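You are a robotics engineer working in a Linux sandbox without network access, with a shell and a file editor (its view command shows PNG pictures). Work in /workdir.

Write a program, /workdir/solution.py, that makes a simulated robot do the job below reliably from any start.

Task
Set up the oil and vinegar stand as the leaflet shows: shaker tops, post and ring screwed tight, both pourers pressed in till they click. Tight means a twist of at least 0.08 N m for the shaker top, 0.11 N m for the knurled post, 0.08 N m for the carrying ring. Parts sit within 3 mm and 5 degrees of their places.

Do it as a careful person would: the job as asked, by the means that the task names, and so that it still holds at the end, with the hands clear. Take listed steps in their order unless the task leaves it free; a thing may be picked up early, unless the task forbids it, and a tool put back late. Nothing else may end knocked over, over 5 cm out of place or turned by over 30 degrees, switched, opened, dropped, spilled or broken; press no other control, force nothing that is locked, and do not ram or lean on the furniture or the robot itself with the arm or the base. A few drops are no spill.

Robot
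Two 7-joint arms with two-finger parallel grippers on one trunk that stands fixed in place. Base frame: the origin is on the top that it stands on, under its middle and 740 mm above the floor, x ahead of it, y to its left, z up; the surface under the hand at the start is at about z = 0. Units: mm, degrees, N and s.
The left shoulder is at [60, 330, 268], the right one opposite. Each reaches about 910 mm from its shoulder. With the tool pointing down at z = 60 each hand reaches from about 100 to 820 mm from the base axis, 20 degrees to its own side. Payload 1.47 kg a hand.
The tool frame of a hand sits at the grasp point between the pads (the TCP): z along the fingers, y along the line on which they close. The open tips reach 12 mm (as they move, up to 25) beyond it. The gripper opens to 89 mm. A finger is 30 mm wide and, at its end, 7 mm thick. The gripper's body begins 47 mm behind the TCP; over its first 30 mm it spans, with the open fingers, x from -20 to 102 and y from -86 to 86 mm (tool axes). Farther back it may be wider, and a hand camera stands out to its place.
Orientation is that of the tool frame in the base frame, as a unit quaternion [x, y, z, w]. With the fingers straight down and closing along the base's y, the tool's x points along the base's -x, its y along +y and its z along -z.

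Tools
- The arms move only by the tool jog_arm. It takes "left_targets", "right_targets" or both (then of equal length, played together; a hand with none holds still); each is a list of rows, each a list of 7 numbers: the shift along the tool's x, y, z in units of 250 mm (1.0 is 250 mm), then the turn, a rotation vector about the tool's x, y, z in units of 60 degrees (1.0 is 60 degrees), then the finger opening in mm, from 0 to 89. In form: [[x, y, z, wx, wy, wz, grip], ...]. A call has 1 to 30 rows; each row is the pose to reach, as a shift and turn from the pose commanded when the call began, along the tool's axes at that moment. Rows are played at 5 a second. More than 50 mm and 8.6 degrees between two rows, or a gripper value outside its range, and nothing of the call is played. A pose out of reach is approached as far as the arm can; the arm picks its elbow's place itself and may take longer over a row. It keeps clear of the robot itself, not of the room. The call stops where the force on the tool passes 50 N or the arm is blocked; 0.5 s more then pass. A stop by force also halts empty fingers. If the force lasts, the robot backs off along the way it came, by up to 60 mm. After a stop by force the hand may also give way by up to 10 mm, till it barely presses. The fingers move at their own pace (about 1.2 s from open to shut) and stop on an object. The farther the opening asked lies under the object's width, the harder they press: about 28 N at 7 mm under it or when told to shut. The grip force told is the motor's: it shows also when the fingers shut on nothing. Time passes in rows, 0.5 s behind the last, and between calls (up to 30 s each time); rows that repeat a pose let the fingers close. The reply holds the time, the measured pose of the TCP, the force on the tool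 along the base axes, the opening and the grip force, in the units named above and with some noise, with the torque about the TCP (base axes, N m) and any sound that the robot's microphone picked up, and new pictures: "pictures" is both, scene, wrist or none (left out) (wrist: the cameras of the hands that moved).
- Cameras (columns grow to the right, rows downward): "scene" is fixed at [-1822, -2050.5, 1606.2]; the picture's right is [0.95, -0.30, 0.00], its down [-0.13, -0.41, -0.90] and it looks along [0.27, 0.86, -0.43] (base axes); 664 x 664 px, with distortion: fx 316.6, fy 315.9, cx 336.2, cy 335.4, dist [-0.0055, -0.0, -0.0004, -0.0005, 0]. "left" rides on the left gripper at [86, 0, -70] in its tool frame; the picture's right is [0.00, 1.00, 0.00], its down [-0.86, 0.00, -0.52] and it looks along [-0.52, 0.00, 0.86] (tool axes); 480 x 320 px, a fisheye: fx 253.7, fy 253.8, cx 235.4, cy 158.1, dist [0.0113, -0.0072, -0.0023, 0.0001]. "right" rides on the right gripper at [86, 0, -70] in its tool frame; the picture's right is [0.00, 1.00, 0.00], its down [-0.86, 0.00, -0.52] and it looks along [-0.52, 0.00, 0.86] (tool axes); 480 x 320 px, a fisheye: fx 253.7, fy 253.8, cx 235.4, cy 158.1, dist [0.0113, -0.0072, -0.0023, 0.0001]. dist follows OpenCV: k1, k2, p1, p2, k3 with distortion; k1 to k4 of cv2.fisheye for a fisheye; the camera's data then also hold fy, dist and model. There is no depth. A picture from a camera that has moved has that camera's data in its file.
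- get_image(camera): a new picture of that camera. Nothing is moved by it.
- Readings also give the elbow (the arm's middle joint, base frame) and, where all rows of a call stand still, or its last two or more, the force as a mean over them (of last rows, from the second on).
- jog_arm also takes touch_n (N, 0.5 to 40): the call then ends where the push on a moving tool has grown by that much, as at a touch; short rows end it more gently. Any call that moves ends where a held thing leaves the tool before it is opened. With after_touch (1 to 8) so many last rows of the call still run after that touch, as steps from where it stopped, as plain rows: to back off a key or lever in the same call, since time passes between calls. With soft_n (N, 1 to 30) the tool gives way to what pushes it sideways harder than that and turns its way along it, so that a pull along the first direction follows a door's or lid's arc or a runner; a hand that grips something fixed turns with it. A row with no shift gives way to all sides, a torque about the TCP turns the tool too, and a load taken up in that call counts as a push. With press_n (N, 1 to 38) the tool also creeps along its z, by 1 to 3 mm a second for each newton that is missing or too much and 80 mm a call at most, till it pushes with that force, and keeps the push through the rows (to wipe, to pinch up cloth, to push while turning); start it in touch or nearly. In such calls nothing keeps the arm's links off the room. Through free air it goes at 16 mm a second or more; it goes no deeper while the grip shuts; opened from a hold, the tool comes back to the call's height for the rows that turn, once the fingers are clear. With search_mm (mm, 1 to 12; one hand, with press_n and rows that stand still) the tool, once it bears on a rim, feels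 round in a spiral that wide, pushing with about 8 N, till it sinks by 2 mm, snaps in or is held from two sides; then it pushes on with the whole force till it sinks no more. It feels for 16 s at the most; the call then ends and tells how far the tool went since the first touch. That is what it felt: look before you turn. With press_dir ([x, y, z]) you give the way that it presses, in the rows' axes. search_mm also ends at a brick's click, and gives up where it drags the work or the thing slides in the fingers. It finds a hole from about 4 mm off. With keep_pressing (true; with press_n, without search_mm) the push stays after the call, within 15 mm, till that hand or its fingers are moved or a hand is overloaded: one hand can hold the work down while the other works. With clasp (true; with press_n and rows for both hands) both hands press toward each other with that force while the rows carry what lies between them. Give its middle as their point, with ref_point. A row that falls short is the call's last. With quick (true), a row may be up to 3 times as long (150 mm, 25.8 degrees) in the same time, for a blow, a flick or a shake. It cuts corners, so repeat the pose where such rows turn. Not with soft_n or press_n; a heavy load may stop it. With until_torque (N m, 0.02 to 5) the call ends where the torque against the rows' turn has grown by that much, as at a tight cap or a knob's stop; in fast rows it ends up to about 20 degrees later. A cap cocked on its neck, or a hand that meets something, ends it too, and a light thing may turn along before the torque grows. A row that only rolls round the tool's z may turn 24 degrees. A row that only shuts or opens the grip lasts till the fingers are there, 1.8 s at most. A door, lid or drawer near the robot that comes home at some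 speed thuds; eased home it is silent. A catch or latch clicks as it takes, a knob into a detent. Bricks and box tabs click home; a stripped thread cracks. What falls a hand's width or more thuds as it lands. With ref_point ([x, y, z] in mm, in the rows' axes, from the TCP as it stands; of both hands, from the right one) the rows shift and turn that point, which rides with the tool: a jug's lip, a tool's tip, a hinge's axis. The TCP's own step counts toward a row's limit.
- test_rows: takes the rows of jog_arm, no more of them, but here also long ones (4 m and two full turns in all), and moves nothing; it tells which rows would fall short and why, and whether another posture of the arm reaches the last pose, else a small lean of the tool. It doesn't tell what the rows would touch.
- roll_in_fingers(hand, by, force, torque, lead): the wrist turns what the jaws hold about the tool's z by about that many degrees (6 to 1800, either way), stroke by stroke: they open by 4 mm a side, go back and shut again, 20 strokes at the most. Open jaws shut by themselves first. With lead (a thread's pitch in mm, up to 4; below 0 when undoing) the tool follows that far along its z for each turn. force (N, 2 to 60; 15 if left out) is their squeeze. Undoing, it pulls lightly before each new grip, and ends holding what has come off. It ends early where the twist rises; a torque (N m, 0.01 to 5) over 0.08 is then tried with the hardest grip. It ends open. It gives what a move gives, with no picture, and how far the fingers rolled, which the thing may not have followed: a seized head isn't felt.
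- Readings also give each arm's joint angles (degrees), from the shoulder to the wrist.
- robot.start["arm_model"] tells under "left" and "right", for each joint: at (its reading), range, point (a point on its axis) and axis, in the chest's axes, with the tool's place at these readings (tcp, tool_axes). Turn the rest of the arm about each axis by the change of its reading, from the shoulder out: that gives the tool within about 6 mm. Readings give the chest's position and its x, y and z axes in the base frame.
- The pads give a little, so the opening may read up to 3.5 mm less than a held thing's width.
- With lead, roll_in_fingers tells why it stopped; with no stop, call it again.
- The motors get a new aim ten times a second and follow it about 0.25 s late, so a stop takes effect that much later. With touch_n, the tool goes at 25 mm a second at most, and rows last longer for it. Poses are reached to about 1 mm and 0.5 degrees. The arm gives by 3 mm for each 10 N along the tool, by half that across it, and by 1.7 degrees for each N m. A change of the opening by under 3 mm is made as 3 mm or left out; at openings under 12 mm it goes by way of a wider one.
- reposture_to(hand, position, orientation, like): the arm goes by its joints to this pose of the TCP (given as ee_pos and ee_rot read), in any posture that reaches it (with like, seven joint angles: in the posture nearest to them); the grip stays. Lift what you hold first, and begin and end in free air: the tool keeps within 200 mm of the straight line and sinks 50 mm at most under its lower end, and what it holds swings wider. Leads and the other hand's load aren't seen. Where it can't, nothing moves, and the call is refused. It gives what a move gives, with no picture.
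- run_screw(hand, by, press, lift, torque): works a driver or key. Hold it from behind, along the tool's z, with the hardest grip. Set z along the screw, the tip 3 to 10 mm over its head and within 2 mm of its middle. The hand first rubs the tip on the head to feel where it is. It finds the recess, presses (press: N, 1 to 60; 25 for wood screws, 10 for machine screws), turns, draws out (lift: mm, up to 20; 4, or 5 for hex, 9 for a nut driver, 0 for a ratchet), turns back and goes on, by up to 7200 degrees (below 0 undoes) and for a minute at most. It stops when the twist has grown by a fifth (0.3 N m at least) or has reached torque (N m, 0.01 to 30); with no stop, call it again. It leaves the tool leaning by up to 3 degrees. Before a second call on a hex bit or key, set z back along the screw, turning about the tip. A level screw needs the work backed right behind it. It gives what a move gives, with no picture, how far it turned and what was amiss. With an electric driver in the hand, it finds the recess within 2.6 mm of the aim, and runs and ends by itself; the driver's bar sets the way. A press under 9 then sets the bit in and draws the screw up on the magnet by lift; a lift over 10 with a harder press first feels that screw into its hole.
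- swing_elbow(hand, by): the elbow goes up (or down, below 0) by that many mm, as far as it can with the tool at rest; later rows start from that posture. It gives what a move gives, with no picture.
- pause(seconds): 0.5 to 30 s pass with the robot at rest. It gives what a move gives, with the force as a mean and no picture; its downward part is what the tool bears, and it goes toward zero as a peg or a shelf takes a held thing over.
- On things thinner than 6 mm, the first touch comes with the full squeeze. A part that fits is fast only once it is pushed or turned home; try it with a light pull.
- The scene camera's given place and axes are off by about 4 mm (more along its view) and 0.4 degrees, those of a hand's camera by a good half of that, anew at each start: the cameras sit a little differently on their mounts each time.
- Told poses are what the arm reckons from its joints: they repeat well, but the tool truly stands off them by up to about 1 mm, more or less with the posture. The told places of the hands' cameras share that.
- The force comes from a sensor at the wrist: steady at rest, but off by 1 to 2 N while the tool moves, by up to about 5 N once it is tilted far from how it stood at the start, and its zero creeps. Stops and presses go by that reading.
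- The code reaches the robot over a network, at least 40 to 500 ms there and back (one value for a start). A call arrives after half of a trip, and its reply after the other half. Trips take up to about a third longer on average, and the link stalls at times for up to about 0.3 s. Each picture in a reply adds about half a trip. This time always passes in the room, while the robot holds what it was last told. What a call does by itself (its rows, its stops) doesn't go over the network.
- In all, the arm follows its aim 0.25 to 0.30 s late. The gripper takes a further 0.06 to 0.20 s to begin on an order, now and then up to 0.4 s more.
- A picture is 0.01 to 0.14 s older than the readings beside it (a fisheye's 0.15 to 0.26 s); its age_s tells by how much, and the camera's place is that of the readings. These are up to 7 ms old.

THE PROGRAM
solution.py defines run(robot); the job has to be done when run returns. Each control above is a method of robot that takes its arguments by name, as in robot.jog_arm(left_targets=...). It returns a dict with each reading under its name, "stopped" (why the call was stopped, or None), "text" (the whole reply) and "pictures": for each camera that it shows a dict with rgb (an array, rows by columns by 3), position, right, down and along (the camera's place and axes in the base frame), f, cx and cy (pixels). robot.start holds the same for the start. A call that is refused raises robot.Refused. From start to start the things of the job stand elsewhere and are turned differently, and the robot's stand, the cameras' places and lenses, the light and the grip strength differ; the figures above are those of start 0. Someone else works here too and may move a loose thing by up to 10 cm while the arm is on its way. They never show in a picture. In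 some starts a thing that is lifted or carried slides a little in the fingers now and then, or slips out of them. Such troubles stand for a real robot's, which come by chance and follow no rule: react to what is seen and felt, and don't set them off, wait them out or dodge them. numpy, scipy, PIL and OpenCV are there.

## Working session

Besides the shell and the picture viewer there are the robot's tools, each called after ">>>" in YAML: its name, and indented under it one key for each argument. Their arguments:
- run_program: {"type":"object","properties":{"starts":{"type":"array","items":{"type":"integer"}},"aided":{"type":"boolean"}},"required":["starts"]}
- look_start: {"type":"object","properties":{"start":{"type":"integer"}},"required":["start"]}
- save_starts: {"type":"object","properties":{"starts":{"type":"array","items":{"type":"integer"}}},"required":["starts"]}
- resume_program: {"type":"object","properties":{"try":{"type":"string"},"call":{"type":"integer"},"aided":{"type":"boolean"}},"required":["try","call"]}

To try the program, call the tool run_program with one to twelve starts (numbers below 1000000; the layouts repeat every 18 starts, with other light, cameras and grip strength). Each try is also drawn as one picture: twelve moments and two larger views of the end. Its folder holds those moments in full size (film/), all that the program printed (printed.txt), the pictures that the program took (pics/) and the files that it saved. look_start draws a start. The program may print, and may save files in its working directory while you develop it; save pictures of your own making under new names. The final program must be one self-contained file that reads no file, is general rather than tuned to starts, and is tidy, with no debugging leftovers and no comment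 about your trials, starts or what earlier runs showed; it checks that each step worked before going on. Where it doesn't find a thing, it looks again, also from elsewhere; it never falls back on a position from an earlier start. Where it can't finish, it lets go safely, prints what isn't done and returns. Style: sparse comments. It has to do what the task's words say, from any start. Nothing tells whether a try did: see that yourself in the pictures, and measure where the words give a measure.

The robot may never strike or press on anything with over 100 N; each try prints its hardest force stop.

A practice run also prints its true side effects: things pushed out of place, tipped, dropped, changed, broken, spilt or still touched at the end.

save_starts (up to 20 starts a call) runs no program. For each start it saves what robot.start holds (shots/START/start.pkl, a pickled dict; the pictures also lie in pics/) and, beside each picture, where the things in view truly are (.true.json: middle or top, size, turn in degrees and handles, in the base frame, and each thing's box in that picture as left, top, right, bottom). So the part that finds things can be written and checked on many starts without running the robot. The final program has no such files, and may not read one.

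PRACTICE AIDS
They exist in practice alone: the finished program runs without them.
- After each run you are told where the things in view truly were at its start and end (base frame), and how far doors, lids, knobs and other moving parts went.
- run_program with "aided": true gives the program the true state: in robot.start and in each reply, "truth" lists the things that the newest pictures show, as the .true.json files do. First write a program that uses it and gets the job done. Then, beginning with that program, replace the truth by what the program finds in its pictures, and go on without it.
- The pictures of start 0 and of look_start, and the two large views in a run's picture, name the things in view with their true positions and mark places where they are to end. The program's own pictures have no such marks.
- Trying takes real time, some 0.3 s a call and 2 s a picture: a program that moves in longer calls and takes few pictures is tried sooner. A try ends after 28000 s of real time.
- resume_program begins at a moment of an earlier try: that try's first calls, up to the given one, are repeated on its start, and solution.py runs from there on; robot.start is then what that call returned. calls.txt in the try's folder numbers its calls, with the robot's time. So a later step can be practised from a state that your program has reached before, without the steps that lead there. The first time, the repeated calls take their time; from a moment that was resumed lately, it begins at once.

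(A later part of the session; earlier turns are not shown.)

```bash
cd /workdir && cat src/e_parts.py src/f_cell.py src/g_find.py
```

```text
# ---------------------------------------------------------------- the things of the job

# A part is gripped at spot, where it is width wide, with the finger tips depth beyond that point.
# Pitch 0 is a hand that comes down the spot's z axis; one that comes from the side sits higher by shift.
Hold = namedtuple('Hold', 'spot width depth shift pitches rolls', defaults=[None])
FROM_ABOVE = (0, 15, -15, 30, -30, 45, 60, 75, 90, 105)
ANY_WAY = (0, 30, -30, 45, -45, 60, -60, 75, -75, 90, -90, 105, -105, 120, -120, 135, -135, 150, -150, 180)
LENGTHWISE = (90, 270, 80, 100, 260, 280)


class Part(Thing):
    """A part with z along its axis and a seat on its base. The first hold serves to fit it, the others only to move
    it, and finish to drive it home. It enters its seat by overlap and then goes home by travel.
    Its guises are the turns about its axis in which it looks different; turned end for end about its waist,
    it looks most alike."""
    rolls = spins = np.arange(0, 360, 15)
    turns = travel = turned = 0
    spills, home, finish, taken, guises = False, False, None, None, [0]

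    def __init__(self, name, base, seat, colour=WHITE):
        super().__init__(name, [[*solid[:8], colour if colour == BLACK else solid[8] or colour] for solid in self.solids])
        self.base, self.seat, self.end_for_end = base, seat, at(z=2 * self.waist) @ rot_y(180)

    @property
    def done(self):
        return self.host is self.base and (self.home or not self.finish)

    def trade_places(self, twin):
        self.local, twin.local, self.handled, twin.handled = twin.local, self.local, twin.handled, self.handled


class Shaker(Part):
    solids = [square(17.05, .9, 45.9), drum(12.2, 45.9, 57), drum(9.6, 56, 57, HOLE)]
    holds = [Hold(at(z=37), 34, 9, 0, FROM_ABOVE), Hold(at(z=25), 34, 9, 0, ANY_WAY)]
    rolls = spins = np.arange(0, 360, 90)
    rests = [at(), at(z=17) @ rot_y(90)]
    overlap, spills, sharpness, waist = 16, True, .5, 23.5


class Top(Part):
    solids = [drum(15.9, -.3, 14.4), drum(12, 14.4, 17, UNSEEN), drum(13.8, -.3, .7, HOLE)]
    holds = [Hold(at(z=9), 32.8, 5, 14, FROM_ABOVE), Hold(at(z=8), 32.8, 6, 0, ANY_WAY)]
    rests = [at(), at(z=16.5) @ rot_y(90), at(z=17) @ rot_y(180)]
    overlap, turns, travel, sheen, waist, finish = 5, 1.5, 3.5, 5, 8.5, holds[0]

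    def spread_skin(self, shares):
        ring = round_about(16, 6.28)
        return np.vstack([r * ring + z * UP for r, z in ((10, 1), (15, 6), (15, 10), (10, 16))]), np.full(64, WHITE)


class Post(Part):
    solids = [drum(9.7, 0, 14.8, BRASS), drum(5.8, 14.8, 106, BRASS), drum(9.8, 106, 128.6, BRASS),
              drum(3.2, 128.6, 139.5, BRASS), drum(4.8, 0, 1, HOLE)]
    holds = [Hold(at(z=118), 20, 9, 0, FROM_ABOVE),
             *(Hold(at(z=z), width, 7, 0, ANY_WAY) for z, width in ((118, 20), (75, 12), (45, 12), (8, 20)))]
    rests = [at(z=5), at(z=9) @ rot_y(89.4)]
    overlap, turns, travel, sharpness, waist, finish = 7.5, 3, 4, .58, 65, holds[0]


class Ring(Part):
    solids, hoop = [drum(8.7, 0, 13.5, BRASS), drum(5, 13.5, 18, UNSEEN)], (16.8, 3.15, 36)
    holds = [Hold(at(z=36), 40.7, 6, -5, (98, 90, 82, 105)), Hold(at(z=7), 17.6, 7, 0, ANY_WAY),
             Hold(frame([0, 0, 28], [-8, 0, 0]) @ rot_y(90), 57, 6, 0, (90, -90, 75, -75, 105, -105))]
    rolls, guises = np.array([90, 270]), range(0, 180, 15)
    rests = [at(z=10.6) @ rot_y(98) @ rot_z(90)]
    overlap, turns, travel, sharpness, waist, finish = 6, 3, 4, .52, 36, Hold(at(z=36), 6.5, 4, 0, ())


class Bottle(Part):
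    solids = [*cones([(22.45, 0), (22.35, 70), (20.8, 81), (16.1, 89), (10.7, 95), (10.8, 116)]), drum(8.6, 115, 116, HOLE)]
    holds = [Hold(at(z=106), 22, 8, 6, FROM_ABOVE), Hold(at(z=55), 45.5, 12, 0, ANY_WAY)]
    rests = [at(), at(z=23) @ rot_y(90)]
    overlap, spills, sharpness, waist = 20, True, .4, 50


class Pourer(Part):
    solids = [*cones([(5.9, 0), (8.1, 17.4)], WOOD), drum(10.9, 17.4, 28.5), *cones([(3.8, 28.5), (1.7, 62)])]
    holds = [Hold(at(z=23), 21.6, 8, 11, (90, 82, 98, 75, 105)), Hold(at(z=23), 21.6, 8, 0, ANY_WAY),
             Hold(at(z=31) @ rot_y(90), 62, 7, 0, range(0, 360, 15), LENGTHWISE)]
    rests = [at(z=11) @ rot_y(90)]
    overlap, travel, sharpness, waist = 15, 1, .67, 23
    finish = Hold(at(z=28.5), 13, -4, 0, ())


class Leaflet(Thing):
    """A folded sheet that stands like a tent behind the stand; z runs up its front."""
    solids = [slab(-210, 210, 0, 1, 0, 305), slab(-209, 209, 2, 100, 0, 290, UNSEEN), slab(-220, 220, 0, 1, -13, -12, TABLE),
              *(slab(x, x + 1, 0, 1, 5, 45, TABLE) for x in (-221, 220))]
    rests = [frame([0, -95, 0], [-29.5, 0, 0])]
    sharpness, front = .72, 110


class Block(Thing):
    solids, sharpness = [slab(-100, 100, -28, 28, 0, 20, WOOD)], .7


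SQUARE_SEATS = [(-45.5, -36.2), (45.5, -36.2)]
ROUND_SEATS = [(-58.2, 30), (58.2, 30)]
STUD = (0, 12)
PLINTH = [slab(-100, 100, -70, 70, 17.8, 18.8), slab(-99, 99, -69, 69, 0, 17, UNSEEN),
          drum(3.5, 19, 31.5, BRASS, *STUD),
          *(square(20.2, 19, 36.2, BRASS, *xy) for xy in SQUARE_SEATS),
          *(drum(26.5, 19, 40.2, BRASS, *xy) for xy in ROUND_SEATS)]
MAST = [drum(52, 0, 45), drum(38, 45, 92), slab(-105, 72, -25, 25, 90, 110),
        *(slab(-60 - z / 4, 42 - z / 4.5, -20, 20, z, z + 130) for z in range(110, 900, 130))]


# ---------------------------------------------------------------- getting about

HOVER, RISE, DRAG, APART = 60, 25, 30, 128
Plan = namedtuple('Plan', 'cost arm pose joints opening hold')


class Cell:
    """The arms, what stands round them, and the ways between."""

    def __init__(self, robot):
        self.readings = dict(robot.start)
        self.arms = [Arm(robot, side, self.readings) for side in HANDS]
        feet = [drum(r, 0, z, WHITE, arm.base[0] + x, arm.base[1])
                for arm in self.arms for x, r, z in ((0, 67, 18), (0, 52, 215), (-80, 26, 70))]
        self.trunk = Thing('trunk', MAST + feet, at())
        self.things = []
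        self.floor = self.doubt = 0
        self.table = None
        self.walls = np.array([[0, 1, 0, 480], [0, -1, 0, 480], [-.707, .707, 0, 580], [-.707, -.707, 0, 580]])

    def found(self):
        return [thing for thing in self.things if thing.pose is not None]

    def on_table(self, points, margin=0, front=FRONT):
        if self.table is None:
            return length(points - [300, 0, 0]) < 400 - margin
        x, y, _ = np.moveaxis(apply(inv(self.table), points), -1, 0)
        return np.min([640 - np.abs(x), y - front, WALL - y, points[..., 0] + 130], 0) > margin

    def assembly(self, base):
        """The base and all that rides on it as one thing, and the found things that are no part of that."""
        places = {thing: place for thing in self.things if (place := thing.place_on(base)) is not None}
        whole = base
        if len(places) > 1:
            whole = Thing(base.name, np.vstack([t.solids + np.r_[p[:3, 3], [0] * 6] for t, p in places.items()]), base.pose)
        return whole, [thing for thing in self.found() if thing not in places]

    def ground(self, without):
        return Ground([self.trunk, *(thing for thing in self.assembly(without)[1] if not isinstance(thing.host, Arm))])

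    def other(self, arm):
        return self.arms[arm is self.arms[0]]

    def gaps(self, arm, q, opening, load=None, other=None):
        """The free space round the arm, and round what it holds, for each row of joint angles."""
        centres, radii = arm.balls(q, opening, load)
        d = np.minimum((centres @ self.walls[:, :3].T + self.walls[:, 3]).min(-1), centres[..., 2] - self.floor)
        d += 8 * ((radii < 4) & (d > 4))
        for thing in [self.trunk, *self.found()]:
            if thing is not arm.load:
                d = np.minimum(d, thing.distance(centres))
        theirs = self.other(arm).links((self.other(arm).joints if other is None else other)[None])
        axis = np.vstack([theirs[1][0, :-2], self.other(arm).points[1], apply(theirs[0], UP * [[0], [-90], [-170]])[0]])
        d = np.minimum(d, cdist(centres.reshape(-1, 3), axis).min(1).reshape(d.shape) - APART)
        return (d - radii * np.where(radii > 15, 1.12, 1)).min(1)

    def set_table(self, plinth):
        """Takes the table to lie in line with the stand, with the wall behind, and finds each arm a rest out of the way."""
        self.table, inward = plinth, -plinth[:3, 1]
        self.walls = np.r_[inward, WALL - inward @ plinth[:3, 3]][None]
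        q = np.array([[q1, *fold] for q1 in range(-90, 31, 10) for fold in (FOLDED[1:], (-14, 0, 88, 0, 106, 0))], float)
        for arm in self.arms:
            merit = np.minimum(length(arm.forward(q)[0][:, :2, 3] - plinth[:2, 3]), 520) - np.abs(q[:, 0]) + 2 * q[:, 1]
            arm.parked = q[np.argmax(merit + 20 * np.minimum(self.gaps(arm, q, OPEN, other=FOLDED), 35))]

    def route(self, arm, goal):
        """Joint waypoints to the goal, from a roadmap whose edges are checked only when a shortest way uses them."""
        ends, load = np.array([arm.joints, goal]), arm.load_balls()
        poses = arm.forward(ends)[0]
        tight = self.gaps(arm, ends, arm.width, load) - 1
        shifts = [at(z=z) @ poses @ at(z=-back) for z, back in ((40, 0), (90, 0), (150, 0), (240, 0), (0, 70), (90, 70))]
        near, ok = arm.solve(np.array(shifts), np.tile(ends, (len(shifts), 1)))
        near = near[ok]

        def clear(q):
            away = np.abs(q[:, None] - ends).max(-1)
            ok = self.gaps(arm, q, arm.width, load) >= np.minimum((tight + margin / 35 * away).min(1), margin)
            return ok & (arm.spill_angle(q) < arm.spill_angle(ends).max() + 20)

        def free(a, b):
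            q = np.linspace(a, b, int(np.abs(b - a).max() / 1.5) + 2)
            between_ends = np.abs(q[:, None] - ends).max(-1).min(1) > 15
            return not arm.shuns(q[between_ends]).any() and clear(q[1::7]).all() and clear(q).all()

        for spread, margin in ((12, 22), (30, 22), (20, 14), (50, 14), (20, 7), (50, 7)):
            mixed = ends[0] + RNG.uniform(-.3, 1.3, (120, 1)).clip(0, 1) * (ends[1] - ends[0])
            mixed += spread * RNG.normal([0, -.5, 0, -.3, 0, 0, 0], [1, 1, 0, 1, 1, 1, 1], (120, 7))
            extra = np.vstack([near, arm.levelled(mixed[arm.allows(mixed)])])
            nodes = np.vstack([ends, extra[clear(extra) & ~arm.shuns(extra)]])
            hands = arm.forward(nodes)[0][:, :3, 3]
            cost = cdist(nodes, nodes, 'chebyshev') + cdist(hands, hands) / 5 + 20
            checked = set()
            for _ in range(400):
                total, after = dijkstra(cost, indices=1, return_predecessors=True)
                if np.isinf(total[0]):
                    break
                path = [0]
                while path[-1] != 1:
                    path.append(after[path[-1]])
                for i, j in zip(path, path[1:]):
                    if (i, j) not in checked and not free(nodes[i], nodes[j]):
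                        cost[i, j] = cost[j, i] = 0
                        break
                    checked.add((i, j))
                else:
                    return nodes[path]
        arm.failed = np.vstack([arm.failed, goal])
        raise Trouble(f'no free way for the {arm.side} arm')

    def travel(self, arm, goal):
        path = self.route(arm, goal)
        for a, b in zip(path, path[1:]):
            for parts in range(1, 9):
                q = np.linspace(a, b, 2 * parts + 1)
                hands = arm.forward(q)[0][:, :3, 3]
                if length(hands[1::2] - (hands[:-1:2] + hands[2::2]) / 2).max() < 35 and np.abs(q[2] - q[0]).max() < 150:
                    break
            for stop in q[2::2] if np.abs(b - a).max() > .5 else ():
                arm.repose(stop)

    def take_turn(self, arm, goal):
        """Brings the arm to the goal, once the other one is out of the way."""
        other = self.other(arm)
        if other.load is None and np.abs(other.joints - other.parked).max() > 5:
            self.travel(other, other.parked)
        self.travel(arm, goal)

    def rate(self, arm, poses, starts, opening):
        """Joint angles at the starts, and the cost of the straight ways from there to the poses."""
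        q, ok = arm.solve(poses)
        begin = q.copy()
        begin[ok], reached = arm.solve(starts[ok], q[ok])
        ok[ok] = reached & (np.abs(begin - q)[ok].max(1) < 40)
        cost = np.full(len(q), np.inf)
        if ok.any():
            gaps = [self.gaps(arm, (q + k * (begin - q))[ok], opening, other=self.other(arm).parked) for k in (0, .3, .6, 1)]
            gap = np.minimum(np.min(gaps, 0), gaps[-1] - 4)
            slack = np.minimum(q[ok] - arm.limits[:, 0], arm.limits[:, 1] - q[ok]).min(1).clip(0, q[ok, 3] - 20)
            cost[ok] = np.where(gap > 1, 60 / np.maximum(gap, 1), np.inf) + 20 / (slack + 2)
        cost[arm.shuns(begin) | arm.shuns(q)] += 20
        return begin, cost + np.abs(begin - arm.joints).max(1) / 80 + self.doubt * RNG.random(len(q))

    def pick_options(self, arm, part, hold, ground):
        """For each pitch, the best way to take the part, with the finger tips kept off the ground."""
        slides, last_resort = [0] if hold is part.holds[0] else [0, -5, 5, -10, 10], 8 * (hold.width > 50)
        tip, rolls = tip_reach(hold.width), hold.rolls or part.rolls
        pitch, slide, roll = (a.reshape(-1, len(rolls)) for a in np.meshgrid(hold.pitches, slides, rolls))
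        poses = part.pose @ hold.spot @ pointing_down(roll, pitch)
        poses = poses @ at(x=slide + hold.shift * np.sin(np.radians(pitch)), z=hold.depth - tip)
        corners = np.array([[x, y * (hold.width / 2 + 7), tip] for x in (-15, 15) for y in (-1, 1)])
        back = (1.5 + ground.depth(apply(poses, corners)).max(-1)).clip(0) / np.maximum(-poses[..., 2, 2], .1)
        poses, ok = poses @ at(z=-back), (back < hold.depth - 2.2) & (poses[..., 2, 2] < .1)
        best = {}
        for spare, extra in ((26, 0), (11, 4)):
            q, cost = np.zeros(ok.shape + (7,)), np.full(ok.shape, np.inf)
            q[ok], cost[ok] = self.rate(arm, poses[ok], poses[ok] @ at(z=-HOVER), hold.width + spare)
            cost += extra + last_resort + np.abs(slide) / 3 + angle_between(poses[..., :3, 2], -UP) / 8
            for i, j in enumerate(cost.argmin(1)):
                if cost[i, j] < (best[i].cost if i in best else np.inf):
                    best[i] = Plan(cost[i, j], arm, poses[i, j], q[i, j], hold.width + spare, hold)
        return list(best.values())

    def plan_place(self, arm, part, seats, held, hold):
        """The best of the seats for a part that the tool holds at the pose held, in the part's frame."""
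        poses, opening = seats @ held, hold.width + 10
        q, cost = self.rate(arm, poses, at(z=part.overlap + RISE) @ poses, opening)
        ok = np.isfinite(cost)
        cost[ok] += self.rate(arm, poses[ok], poses[ok] @ at(z=-HOVER), opening)[1]
        cost += isinstance(part, Ring) * 8 * (np.abs(seats[:, :3, 0] @ seats[0, :3, 0]) < .99)
        i = cost.argmin()
        return Plan(cost[i] / 2, arm, poses[i], q[i], opening, hold)

    def plan_pick(self, part, seats, holds):
        """The cheapest grasp that also serves to put the part on one of the seats."""
        ground = self.ground(part)
        plans = [pick._replace(cost=pick.cost + self.plan_place(arm, part, seats, inv(part.pose) @ pick.pose, hold).cost)
                 for arm in self.arms for hold in holds for pick in self.pick_options(arm, part, hold, ground)]
        return min((plan for plan in plans if plan.cost < 70), key=lambda plan: plan.cost, default=None)

    def free_spots(self, part, rests, n=1500):
        """Places on the table well away from all else, the nearest first: for each, the part's poses in one of the rests."""
        poses = frame(RNG.uniform([100, -550, 0], [700, 550, 0], (n, 3))) @ rot_z(RNG.uniform(0, 360, n)) @ RNG.choice(rests, n)
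        points = apply(poses, part.skin[::4])
        room = np.min([thing.distance(points) for thing in [self.trunk, *self.found()] if thing is not part], (0, 2))
        room *= (self.on_table(points, 90) & (apply(inv(self.table), points)[..., 1] < 220)).all(1)
        cost = length(points.mean(1) - part.middle) + 200 * RNG.random(n) - 30 * room.clip(0, 50)
        return poses[np.argsort(cost)[:30], None] @ rot_z(part.rolls - part.rolls[0])

    def resting_places(self, part):
        """Poses in which to set a part down the same way up as it was taken."""
        rest = min(part.rests, key=lambda rest: abs(rest[2, 2] - part.taken[2, 2]))
        return np.vstack(self.free_spots(part, [rest]))

    def plan_detour(self, part, seats):
        """A grasp and a place on the table from which the part is easier to fit."""
        start, fallback = part.pose, None
        for stops in self.free_spots(part, part.rests[:1] if part.spills else part.rests[isinstance(part, Post):]):
            plan = self.plan_pick(part, stops, part.holds)
            if plan:
                part.pose = stops[0]
                onward = self.plan_pick(part, seats, part.holds[:1])
                part.pose = start
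                if onward and onward.cost < 35:
                    return plan, stops
                if not fallback or stops[0, 2, 2] > fallback[1][0, 2, 2]:
                    fallback = plan, stops
        return fallback or (None, None)

    def plan_drag(self, part, n=300):
        """Where to set the shut finger tips on the part, and the shift that draws it into the open."""
        ground, points, shifts = self.ground(part), apply(part.pose, part.skin), DRAG * round_about(DRAG, 8)
        swept = points + shifts[:, None, None] * np.linspace(.2, 1, 5)[:, None, None]
        beside = swept[:, -1:] + 22 * round_about(22, 10)[:, None]
        crowding = 5 * np.mean(ground.depth(swept) > 3, (1, 2)) + np.mean(ground.depth(beside) > 3, (1, 2))
        shift = frame(shifts[np.argmin(crowding + .02 * RNG.random(len(shifts)))])
        crest = points[np.argmax(points[:, 2] - length((points - points.mean(0))[:, :2]) / 4)]
        poses = frame(crest, RNG.normal(0, [20, 20, 0], (n, 3))) @ pointing_down(RNG.uniform(0, 360, n))
        poses = at(z=7 + 15 * np.abs(poses[:, 2, 0])) @ poses @ at(z=-tip_reach(0))
        plans = []
        for arm in self.arms:
            (q, cost), (_, onward) = (self.rate(arm, each, each @ at(z=-HOVER), 0) for each in (poses, shift @ poses))
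            cost += onward + angle_between(poses[:, :3, 2], -UP) - np.abs(poses[:, :3, 0] @ shift[:3, 3]) / 2
            plans.append(Plan(cost.min(), arm, poses[cost.argmin()], q[cost.argmin()], 0, None))
        return min(plans, key=lambda plan: plan.cost), shift

    def plan_strokes(self, grip, opening):
        """The arm with the widest free range of rolls about a grip from above; these rolls, and their joints."""
        plans = []
        for arm in self.arms:
            rolls = np.arange(0, 360, 6.)
            poses = grip @ rot_z(rolls)
            q, cost = self.rate(arm, poses, poses @ at(z=-HOVER), opening)
            free = np.isfinite(cost) & (cost <= max(25, cost.min() + 8))
            joined = free & np.roll(free, 1) & (np.abs(q - np.roll(q, 1, 0)).max(1) < 20)
            for first in np.nonzero(free & ~joined)[0]:
                n = np.argmin(np.roll(joined, -first - 1)) + 1
                busy = np.abs(arm.joints - arm.parked).max() > 5
                plans.append((n * (2 if busy else 1), arm, rolls[first] + 6 * np.arange(n), np.roll(q, -first, 0)[:n]))
        if not plans:
            raise Trouble('no room to turn the hand')
        return max(plans, key=lambda plan: plan[0])[1:]


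# ---------------------------------------------------------------- finding things

# Lightness, yellowness and redness of each material, counted from the table's, and how much they vary.
TONES = np.float32([[1 / 3, 1 / 3, 1 / 3], [.5, .5, -1], [.65, -1.35, .7]])
MATERIALS = [([40, 27, 0], [45, 9, 5]), ([-145, 11, 3], [38, 11, 6]), ([-90, 67, -44], [42, 28, 20]),
             ([-115, 46, 41], [42, 20, 20]), ([-20, 108, -36], [55, 30, 14]), ([-10, 83, -3], [45, 20, 8])]
COMPASS = round_about(12, 2 * np.pi)[:, :2]


def density(tones, mean, spread):
    spread = np.float32(spread)
    return np.prod((1 + ((tones - np.float32(mean)) / spread) ** 2 / 6) ** -3.5 / spread, -1)


class Evidence:
    """For each pixel of a view and each material: 0.5 if it shows there, -0.5 if not, 0 if known things leave it open."""

    def __init__(self, view, things):
        self.view, self.rays, self.doubtful, self.searched = view, np.float32(view.rays()), [], set()
        self.maps = np.zeros(self.rays.shape[:2] + (TABLE + 1,), np.float32)
        ground = view.eye - self.rays * view.eye[2] / np.minimum(self.rays[..., 2:], -.01)
        blocked = view.covered(view.blockers, 3) | ~view.inside(view.pixels(), 1)
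        table = (length(ground - [330, 0, 0]) < 420) & (ground[..., 0] > 30) & ~blocked & ~view.covered(things)
        if table.sum() < 1500:
            return
        tones = view.image @ TONES.T
        light, yellow, _ = np.median(tones[table], 0)
        tones -= np.median(tones[table & (tones[..., 1] <= yellow) & (tones[..., 0] > light - 60)], 0)
        weight = np.exp(-length(tones / np.float32([50, 9, 7])) ** 2)
        sums = cv2.GaussianBlur(np.dstack([tones * weight[..., None], weight]), (0, 0), 12)
        local = tones - np.minimum(sums[..., :3] / (sums[..., 3:] + .02), np.float32([70, 9, 9]))
        bare, shaded, scuffed = (density(local, [0, 0, 0], [10, 4, 3]), density(local, [-35, 0, 0], [25, 5, 4]),
                                 density(local, [5, 25, 0], [10, 18, 4]))
        odds = np.dstack([density(tones, *material) for material in MATERIALS] + [4 * bare + shaded + .15 * scuffed])
        self.maps[~blocked] = (odds / (odds.sum(-1, keepdims=True) + 1e-8) - .5)[~blocked]
        self.doubtful = [thing for thing in things if self.bare_share(thing) > .35]
        for thing in things:
            self.explain(thing)

    def bare_share(self, thing):
        """How much of the thing lies where the picture shows the table."""
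        points, matt = thing.posed_skin(thing.pose)
        return np.mean(self.lookup(self.view.project(points[matt & (thing.skin_kinds != TABLE)]), TABLE) > .2)

    def explain(self, thing):
        """A known thing may hide anything. Other materials than its own count only before the plinth and the block."""
        for kind in np.unique(thing.hull[:, 8]).astype(int):
            unexplained = np.arange(TABLE + 1) != kind
            unexplained[[RED, WOOD, TABLE]] &= kind != WOOD, kind != BRASS, False
            pixels = self.view.covered([thing], 2, kind)
            self.maps[pixels] = self.maps[pixels].clip(0) * unexplained * (not isinstance(thing, (Leaflet, Part)))

    def lookup(self, uv, kinds):
        u, v = np.moveaxis(np.rint(uv).astype(int), -1, 0)
        return self.maps[v.clip(0, self.maps.shape[0] - 1), u.clip(0, self.maps.shape[1] - 1), kinds]

    def likeness(self, thing, poses):
        """From 0 to 1: whether the thing's materials show where the poses put them, with table round about."""
        points, matt = thing.posed_skin(poses)
        shown = self.lookup(self.view.project(points), thing.skin_kinds)
        groups = thing.skin_kinds[:, None] == np.unique(thing.skin_kinds)
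        shares = (matt * (shown + .5) * (shown != 0)) @ groups / (matt * np.where(shown == 0, .3, 1) @ groups)
        uv = self.view.project(apply(poses, thing.shell[:, np.r_[0:16:2, 32:48:2]].reshape(-1, 3)))
        margin = 3 + 400 / length(poses[:, None, None, :3, 3] - self.view.eye)
        around = np.take_along_axis(uv, (uv @ COMPASS.T).argmax(1)[..., None], 1) + margin * COMPASS
        return shares.prod(1) ** (1 / shares.shape[1]) * np.sqrt(.5 + self.lookup(around, TABLE).mean(1))

    def guesses(self, thing, rests, n):
        """Poses at rest that put some point of the thing on a pixel of its material."""
        beside = cv2.GaussianBlur(self.maps[..., TABLE] + .5, (0, 0), 5) ** 2 * (self.rays[..., 2] < -.3)
        points = RNG.integers(len(thing.skin), size=n)
        pixels = np.zeros(n, int)
        for kind in np.unique(thing.skin_kinds):
            weight = np.cumsum(self.maps[..., kind].clip(0) * beside, dtype=float)
            these = thing.skin_kinds[points] == kind
            pixels[these] = np.searchsorted(weight, RNG.random(these.sum()) * weight[-1])
        poses = rot_z(RNG.uniform(0, 360, n)) @ rests[RNG.integers(len(rests), size=n)]
        rays, offsets = self.rays.reshape(-1, 3)[pixels], apply(poses, thing.skin[points, None])[:, 0]
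        poses[:, :3, 3] += self.view.eye + rays * (offsets[:, 2:] - self.view.eye[2]) / rays[:, 2:] - offsets
        return poses[thing.skin_kinds[points] != TABLE]


def shaken(thing, pose, n=20):
    """Poses round this one, half of them turned end for end."""
    middle = apply(pose, (thing.low + thing.high)[None] / 2)[0]
    moves = frame(middle + RNG.normal(0, 6, (n, 3)), RNG.normal(0, 12, (n, 3))) @ rot_z(180 * np.arange(n)) @ frame(-middle)
    return moves @ pose @ rot_z(RNG.normal(0, 20, n))


def candidates(thing, source, evidence, rest, possible, ground=None):
    """Distinct poses of the thing that suit the source picture, each moved to where it suits all the evidence best.
    With a ground they may lean and lie on what stands there."""
    middle, size, rests = (thing.low + thing.high) / 2, length(thing.high - thing.low), rest[None]
    if ground:
        rests = frame(turn=RNG.normal(0, 15, (300, 3))) @ rest
        rests = at(z=RNG.uniform(0, 22, 300) - apply(rests, thing.skin)[..., 2].min(1)) @ rests
    poses = source.guesses(thing, rests, 16000)
    poses = ground.settle(thing, poses) if ground else poses
    poses = poses[possible(apply(poses, thing.skin[::4]))][:3000]
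    scores = source.likeness(thing, poses)
    if not (scores > .1).any():
        return []
    for share, keep, tries in ((1, 40, 25), (.6, 20, 40), (.3, 8, 60), (.15, 4, 80), (.08, 4, 80)):
        poses = poses[np.argsort(-scores)[:300]]
        places = apply(poses, middle[None])
        crowded = np.tril(cdist(places[:, 0], places[:, 0]) < size / 3, -1).sum(1)
        order = np.argsort(crowded // (keep // 5 + 1), kind='stable')[:keep]
        poses, places, keep = poses[order], places[order], len(order)
        shifts, turns = RNG.normal(size=(2, keep, tries, 3)) * share
        shifts *= (size / 12 + 3) * (1 - UP)
        turns *= 1500 / (size + 20) * (1 if ground else UP)
        turns[..., 2] += 90 * RNG.integers(4, size=(keep, tries)) * (RNG.random((keep, tries)) < .2)
        shifts[:, 0] = turns[:, 0] = 0
        trials = frame(places + shifts, turns * UP) @ frame(turn=turns * (1 - UP)) @ frame(-places) @ poses[:, None]
        trials = ground.settle(thing, trials) if ground else trials
        totals = sum(each.likeness(thing, trials.reshape(-1, 4, 4)) for each in evidence).reshape(keep, tries)
        totals *= possible(apply(trials, thing.skin[::4]))
        poses, scores = trials[np.arange(keep), totals.argmax(1)], totals.max(1)
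    return poses[np.argsort(-scores)]
```

```bash
cd /workdir && cat src/h_sight.py
```

```text
# ---------------------------------------------------------------- looking

SPOTS = np.mgrid[-60:900:40, -700:720:40, 0:1].reshape(3, -1).T
SEEN, CLEAR, MEMORY = .42, .66, 20


def quality(view, points, things):
    """How well the view shows the points, from 0 to 1."""
    uv, ways = view.project(points), points - view.eye
    hidden = view.sample(view.covered(things).astype(np.float32), uv.reshape(-1, len(SPOTS), 2)).reshape(uv.shape[:-1])
    return view.inside(uv, 15) * (1 - hidden) * np.clip((720 - length(ways)) / 300, .03, 1)


def around(centre, spread):
    weights = np.exp(-(length(SPOTS - centre * [1, 1, 0]) / spread) ** 2 / 2) + 1e-9
    return weights / weights.sum()


def best_of(options):
    return max(options, key=lambda option: option[0], default=(0, None))


ANYWHERE = around(np.array([350, 0, 0]), 330)


class Sight:
    """Takes pictures and keeps the poses of the cell's things up to date."""

    def __init__(self, cell):
        self.cell = cell
        self.told = {arm: inv(arm.pose) @ told_pose(cell.readings['pictures'][arm.side]) for arm in cell.arms}
        self.mounts, self.finger_views, self.last = {}, {arm: [] for arm in cell.arms}, {}
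        self.evidence, self.prior, self.seen = [], ANYWHERE, np.zeros(len(SPOTS))
        for arm in cell.arms:
            self.take_in(arm, cell.readings['pictures'][arm.side])

    def calibrate(self, arm, picture):
        """Finds where the camera truly sits from the outline of the open fingers."""
        views, fingers = self.finger_views[arm], Thing('fingers', FINGER_ENDS, at())
        views.append(View(picture, self.told[arm]))
        fit(fingers, views, [2, 2, 3.5, .2, .2, .2], self.told[arm])
        self.mounts[arm] = inv(fingers.pose) @ self.told[arm]

    def take_in(self, arm, picture):
        if arm not in self.mounts or arm.width > OPEN - 1 and len(self.finger_views[arm]) < 5:
            self.calibrate(arm, picture)
        blockers = [Thing('hand', hand_solids(arm.width), arm.pose), self.cell.trunk]
        for each in self.cell.arms:
            centres, radii = each.balls(each.joints[None], each.width)
            solids = [drum(r, z - r, z + r, WHITE, x, y) for (x, y, z), r in zip(centres[0], radii)]
            blockers.append(Thing('arm', solids[:12] if each is arm else solids, at()))
        self.last[arm] = View(picture, arm.pose @ self.mounts[arm], blockers)
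        return self.last[arm]

    def look(self, arm):
        """Takes a picture, and gives up the loose things that it shows to be gone."""
        arm.call('pause', seconds=.5)
        view = self.take_in(arm, arm.robot.get_image(camera=arm.side)['pictures'][arm.side])
        view.evidence = Evidence(view, self.cell.found())
        for thing in view.evidence.doubtful:
            if thing.host is None and thing.pose is not None and length(thing.middle - view.eye) < 450:
                if self.refit(thing, view, [3, 3, 0, 0, 0, 3]) < SEEN - .1:
                    self.lose(thing)
        return view

    def lose(self, thing):
        self.prior = around(thing.middle, 80) + .2 * around(thing.middle, 250) + .05 * ANYWHERE
        self.evidence, self.seen, thing.last_seen = [], 0 * self.seen, thing.middle
        thing.host = thing.local = None
        return Trouble(f'the {thing.name} is not where it was')

    def refit(self, thing, view, sigma, pivot=None, restarts=(at(),), wider=None):
        """Corrects the pose of the thing, with all that it carries; if it shows poorly, also from the restarts (moves
        in the base frame) with a wider sigma. Returns how well it showed, NaN if it is out of sight."""
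        whole, others = self.cell.assembly(thing)
        before, best = thing.pose, fit(whole, [view], sigma, pivot, others)
        merit, pose, middle = best, whole.pose, whole.middle
        for move in restarts if best < CLEAR else ():
            whole.pose = move @ before
            support = fit(whole, [view], wider or np.multiply(sigma, 3), None if pivot is None else move @ pivot, others)
            penalty = .05 + .01 * min(length(whole.middle - middle), 20)
            if support - penalty > merit:
                best, merit, pose = support, support - penalty, whole.pose
        thing.pose = pose if best > SEEN else before
        return best

    def verify(self, thing, pose, evidence, lean):
        """A pose near to this one and how well the thing's edges show there; 0 unless its marks show bare table."""
        whole, others = self.cell.assembly(thing)
        whole.pose, turn = pose, 300 / length(whole.high - whole.low)
        views = [each.view for each in evidence[-5:]]
        support = fit(whole, views, [3, 3, 3 * lean, turn * lean, turn * lean, turn], others=others)
        good = support > thing.sharpness and sum(each.bare_share(whole) > .6 for each in self.evidence[-10:]) < len(evidence)
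        for mark in apply(whole.pose, whole.shell[whole.hull[:, 8] == TABLE]):
            if good and max(np.mean(each.lookup(each.view.project(mark), TABLE) > .2) for each in self.evidence) < .4:
                self.attend(thing, whole.pose, mark[0])
                good = False
        pose, thing.local = whole.pose, None
        return support if good else 0, pose

    def adopt(self, thing, support, pose):
        if support:
            thing.local = pose
            for each in self.evidence:
                each.explain(thing)
        return support > 0

    def attend(self, thing, pose, place):
        """Keeps a pose in mind for the next picture, and draws that toward the place."""
        thing.hunches = [pose, *thing.hunches[:2]]
        self.prior = np.maximum(self.prior, .2 * around(place, 50))

    def judge(self, thing, poses, lean):
        """The best of the poses that two pictures agree on. A place that only one shows is marked for another look."""
        whole, options = self.cell.assembly(thing)[0], []
        for pose in poses:
            scores = np.array([each.likeness(whole, pose[None])[0] for each in self.evidence])
            if (scores > .35).sum() > 1:
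                evidence = [self.evidence[i] for i in np.nonzero(scores > .25)[0]]
                support, pose = self.verify(thing, pose, evidence, lean)
                options.append((support, pose))
                if thing.handled and pose[2, 2] < .9:
                    options.append(self.verify(thing, pose @ thing.end_for_end, evidence, lean))
            elif scores.max() > .45:
                self.attend(thing, pose, pose[:3, 3])
        return best_of(options)

    def detect(self, thing, source, lean):
        """Sets the thing's pose if it is found. A weak match counts only after more pictures."""
        whole, ground = self.cell.assembly(thing)[0], self.cell.ground(thing)

        def possible(points):
            sunk = np.mean((ground.depth(points) > 2) & (points[..., 2] > 0), -1)
            return self.cell.on_table(points, front=thing.front).all(-1) & (sunk < .3) & (points[..., 2].min(-1) < 45)

        poses, thing.hunches = thing.hunches, []
        for rest in thing.rests if thing.handled or len(self.evidence) == MEMORY else thing.rests[:1]:
            poses = [*candidates(whole, source, self.evidence[-10:], rest, possible, ground if lean else None), *poses]
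        support, pose = self.judge(thing, poses, lean)
        if thing.handled and 0 < support < CLEAR:
            support, pose = best_of([(support, pose), self.judge(thing, ground.settle(whole, shaken(whole, pose)), True)])
        if 0 < support < CLEAR - .015 * (len(self.evidence) - 2):
            self.attend(thing, pose, pose[:3, 3])
            return False
        return self.adopt(thing, support, pose)

    def recall(self, part):
        """Tries a part that was last seen at its seat on that seat, where its material may not stand out."""
        if part.base.pose is None or part.last_seen is None:
            return False
        seat = part.base.pose @ part.seat @ at(z=part.travel / 2)
        near = [each for each in self.evidence if length(each.view.eye - seat[:3, 3]) < 450
                and each.view.inside(each.view.project(seat[:3, 3]), 20)]
        if len(near) < 2 or length((part.last_seen - seat[:3, 3])[:2]) > 25:
            return False
        return self.adopt(part, *best_of(self.verify(part, seat @ rot_z(spin), near, True) for spin in part.guises))

    def turn_over(self, part, view):
        """Turns the part end for end if the picture shows it so. Seen from its open end, the outline suits both ways."""
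        options = []
        for pose in part.pose, part.pose @ part.end_for_end:
            part.pose, open_end_shows = pose, (view.eye - pose[:3, 3]) @ pose[:3, 2] < 0
            options.append((self.refit(part, view, [4, 4, 0, 0, 0, 6]) + .08 * open_end_shows, part.pose))
        over = options[1][0] > max(options[0][0], SEEN)
        part.pose = options[int(over)][1]
        return over

    def best_view(self):
        """The arm and joint angles that show the most of what is needed for the least travel."""
        cell, n, options = self.cell, 400, []
        need = self.prior * .3 ** self.seen * np.where(cell.on_table(SPOTS, 30), 1, .02 if cell.table is not None else .2)
        loaded = [arm for arm in cell.arms if arm.load]
        for arm in loaded or cell.arms:
            if cell.table is None:
                places = RNG.uniform([270, -130, 350], [400, 130, 420], (n, 3))
            else:
                places = SPOTS[RNG.choice(len(need), n, p=need / need.sum())] + RNG.normal([0, 0, 290], [130, 130, 60], (n, 3))
            turns = at(*-arm.pose[:3, 3]) @ arm.pose if loaded else pointing_down(0, RNG.uniform(-25, 10, n))
            poses = frame(places) @ rot_z(RNG.uniform(0, 360, n)) @ turns
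            q, ok = arm.solve(poses)
            ok &= places[:, 0] > 100
            ok[ok] = cell.gaps(arm, q[ok], OPEN, arm.load_balls(), cell.other(arm).parked) > 30
            ok &= ~arm.shuns(q)
            q, poses, view = q[ok], poses[ok] @ self.mounts[arm], copy(self.last[arm])
            if not len(q):
                continue
            seen = quality(view, apply(view.pose @ inv(poses), SPOTS), view.blockers[:1])
            effort = 200 + np.abs(q - arm.joints).max(1) + np.abs(cell.other(arm).joints - cell.other(arm).parked).max()
            for i in np.argsort(-seen @ need / effort)[:12]:
                view.pose = poses[i]
                options.append((seen[i] * (quality(view, SPOTS, [cell.trunk, *cell.found()]) > 0) @ need / effort[i], arm, q[i]))
        if not options:
            raise Trouble('no place to look from')
        return best_of(options)[1:]

    def look_round(self):
        arm, joints = self.best_view()
        if arm.load is None and arm.grip < OPEN:
            arm.set_grip(OPEN)
        self.cell.take_turn(arm, joints)
        return self.look(arm)

    def study(self, view):
        cell = self.cell
        self.evidence = [*self.evidence[1 - MEMORY:], view.evidence]
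        self.seen += quality(view, SPOTS, [*view.blockers, *cell.found()])
        awaited = set()
        for thing in cell.things:
            # A part is not looked for while a larger one of its material is missing, whose foot might pass for it.
            if thing.local is not None or len(self.evidence) < 2 or awaited & set(thing.skin_kinds):
                continue
            leans = (False, True)[:1 + (isinstance(thing, Part) and len(self.evidence) > (3 if thing.handled else 15))]
            tasks = [(source, lean) for lean in leans for source in self.evidence[::-1] if (thing, lean) not in source.searched]
            for source, lean in tasks:
                source.searched.add((thing, lean))
            if not (thing.handled and self.recall(thing)):
                any(self.detect(thing, *task) for task in tasks)
            if cell.table is None:
                if thing.local is None:
                    return
                cell.set_table(thing.pose)
            if thing.local is None and isinstance(thing, Part):
                awaited |= set(thing.skin_kinds)

    def search(self):
        """Looks from place to place till all things are found."""
        cell = self.cell
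        for _ in range(20):
            missing = [thing for thing in cell.things if thing.local is None]
            cell.floor = max([0] + [min(cell.assembly(thing)[0].high[2], 265) for thing in missing])
            if not missing:
                return
            self.study(self.look_round())
        self.seen /= 2
        raise Trouble('not found: ' + ', '.join(thing.name for thing in missing))
```

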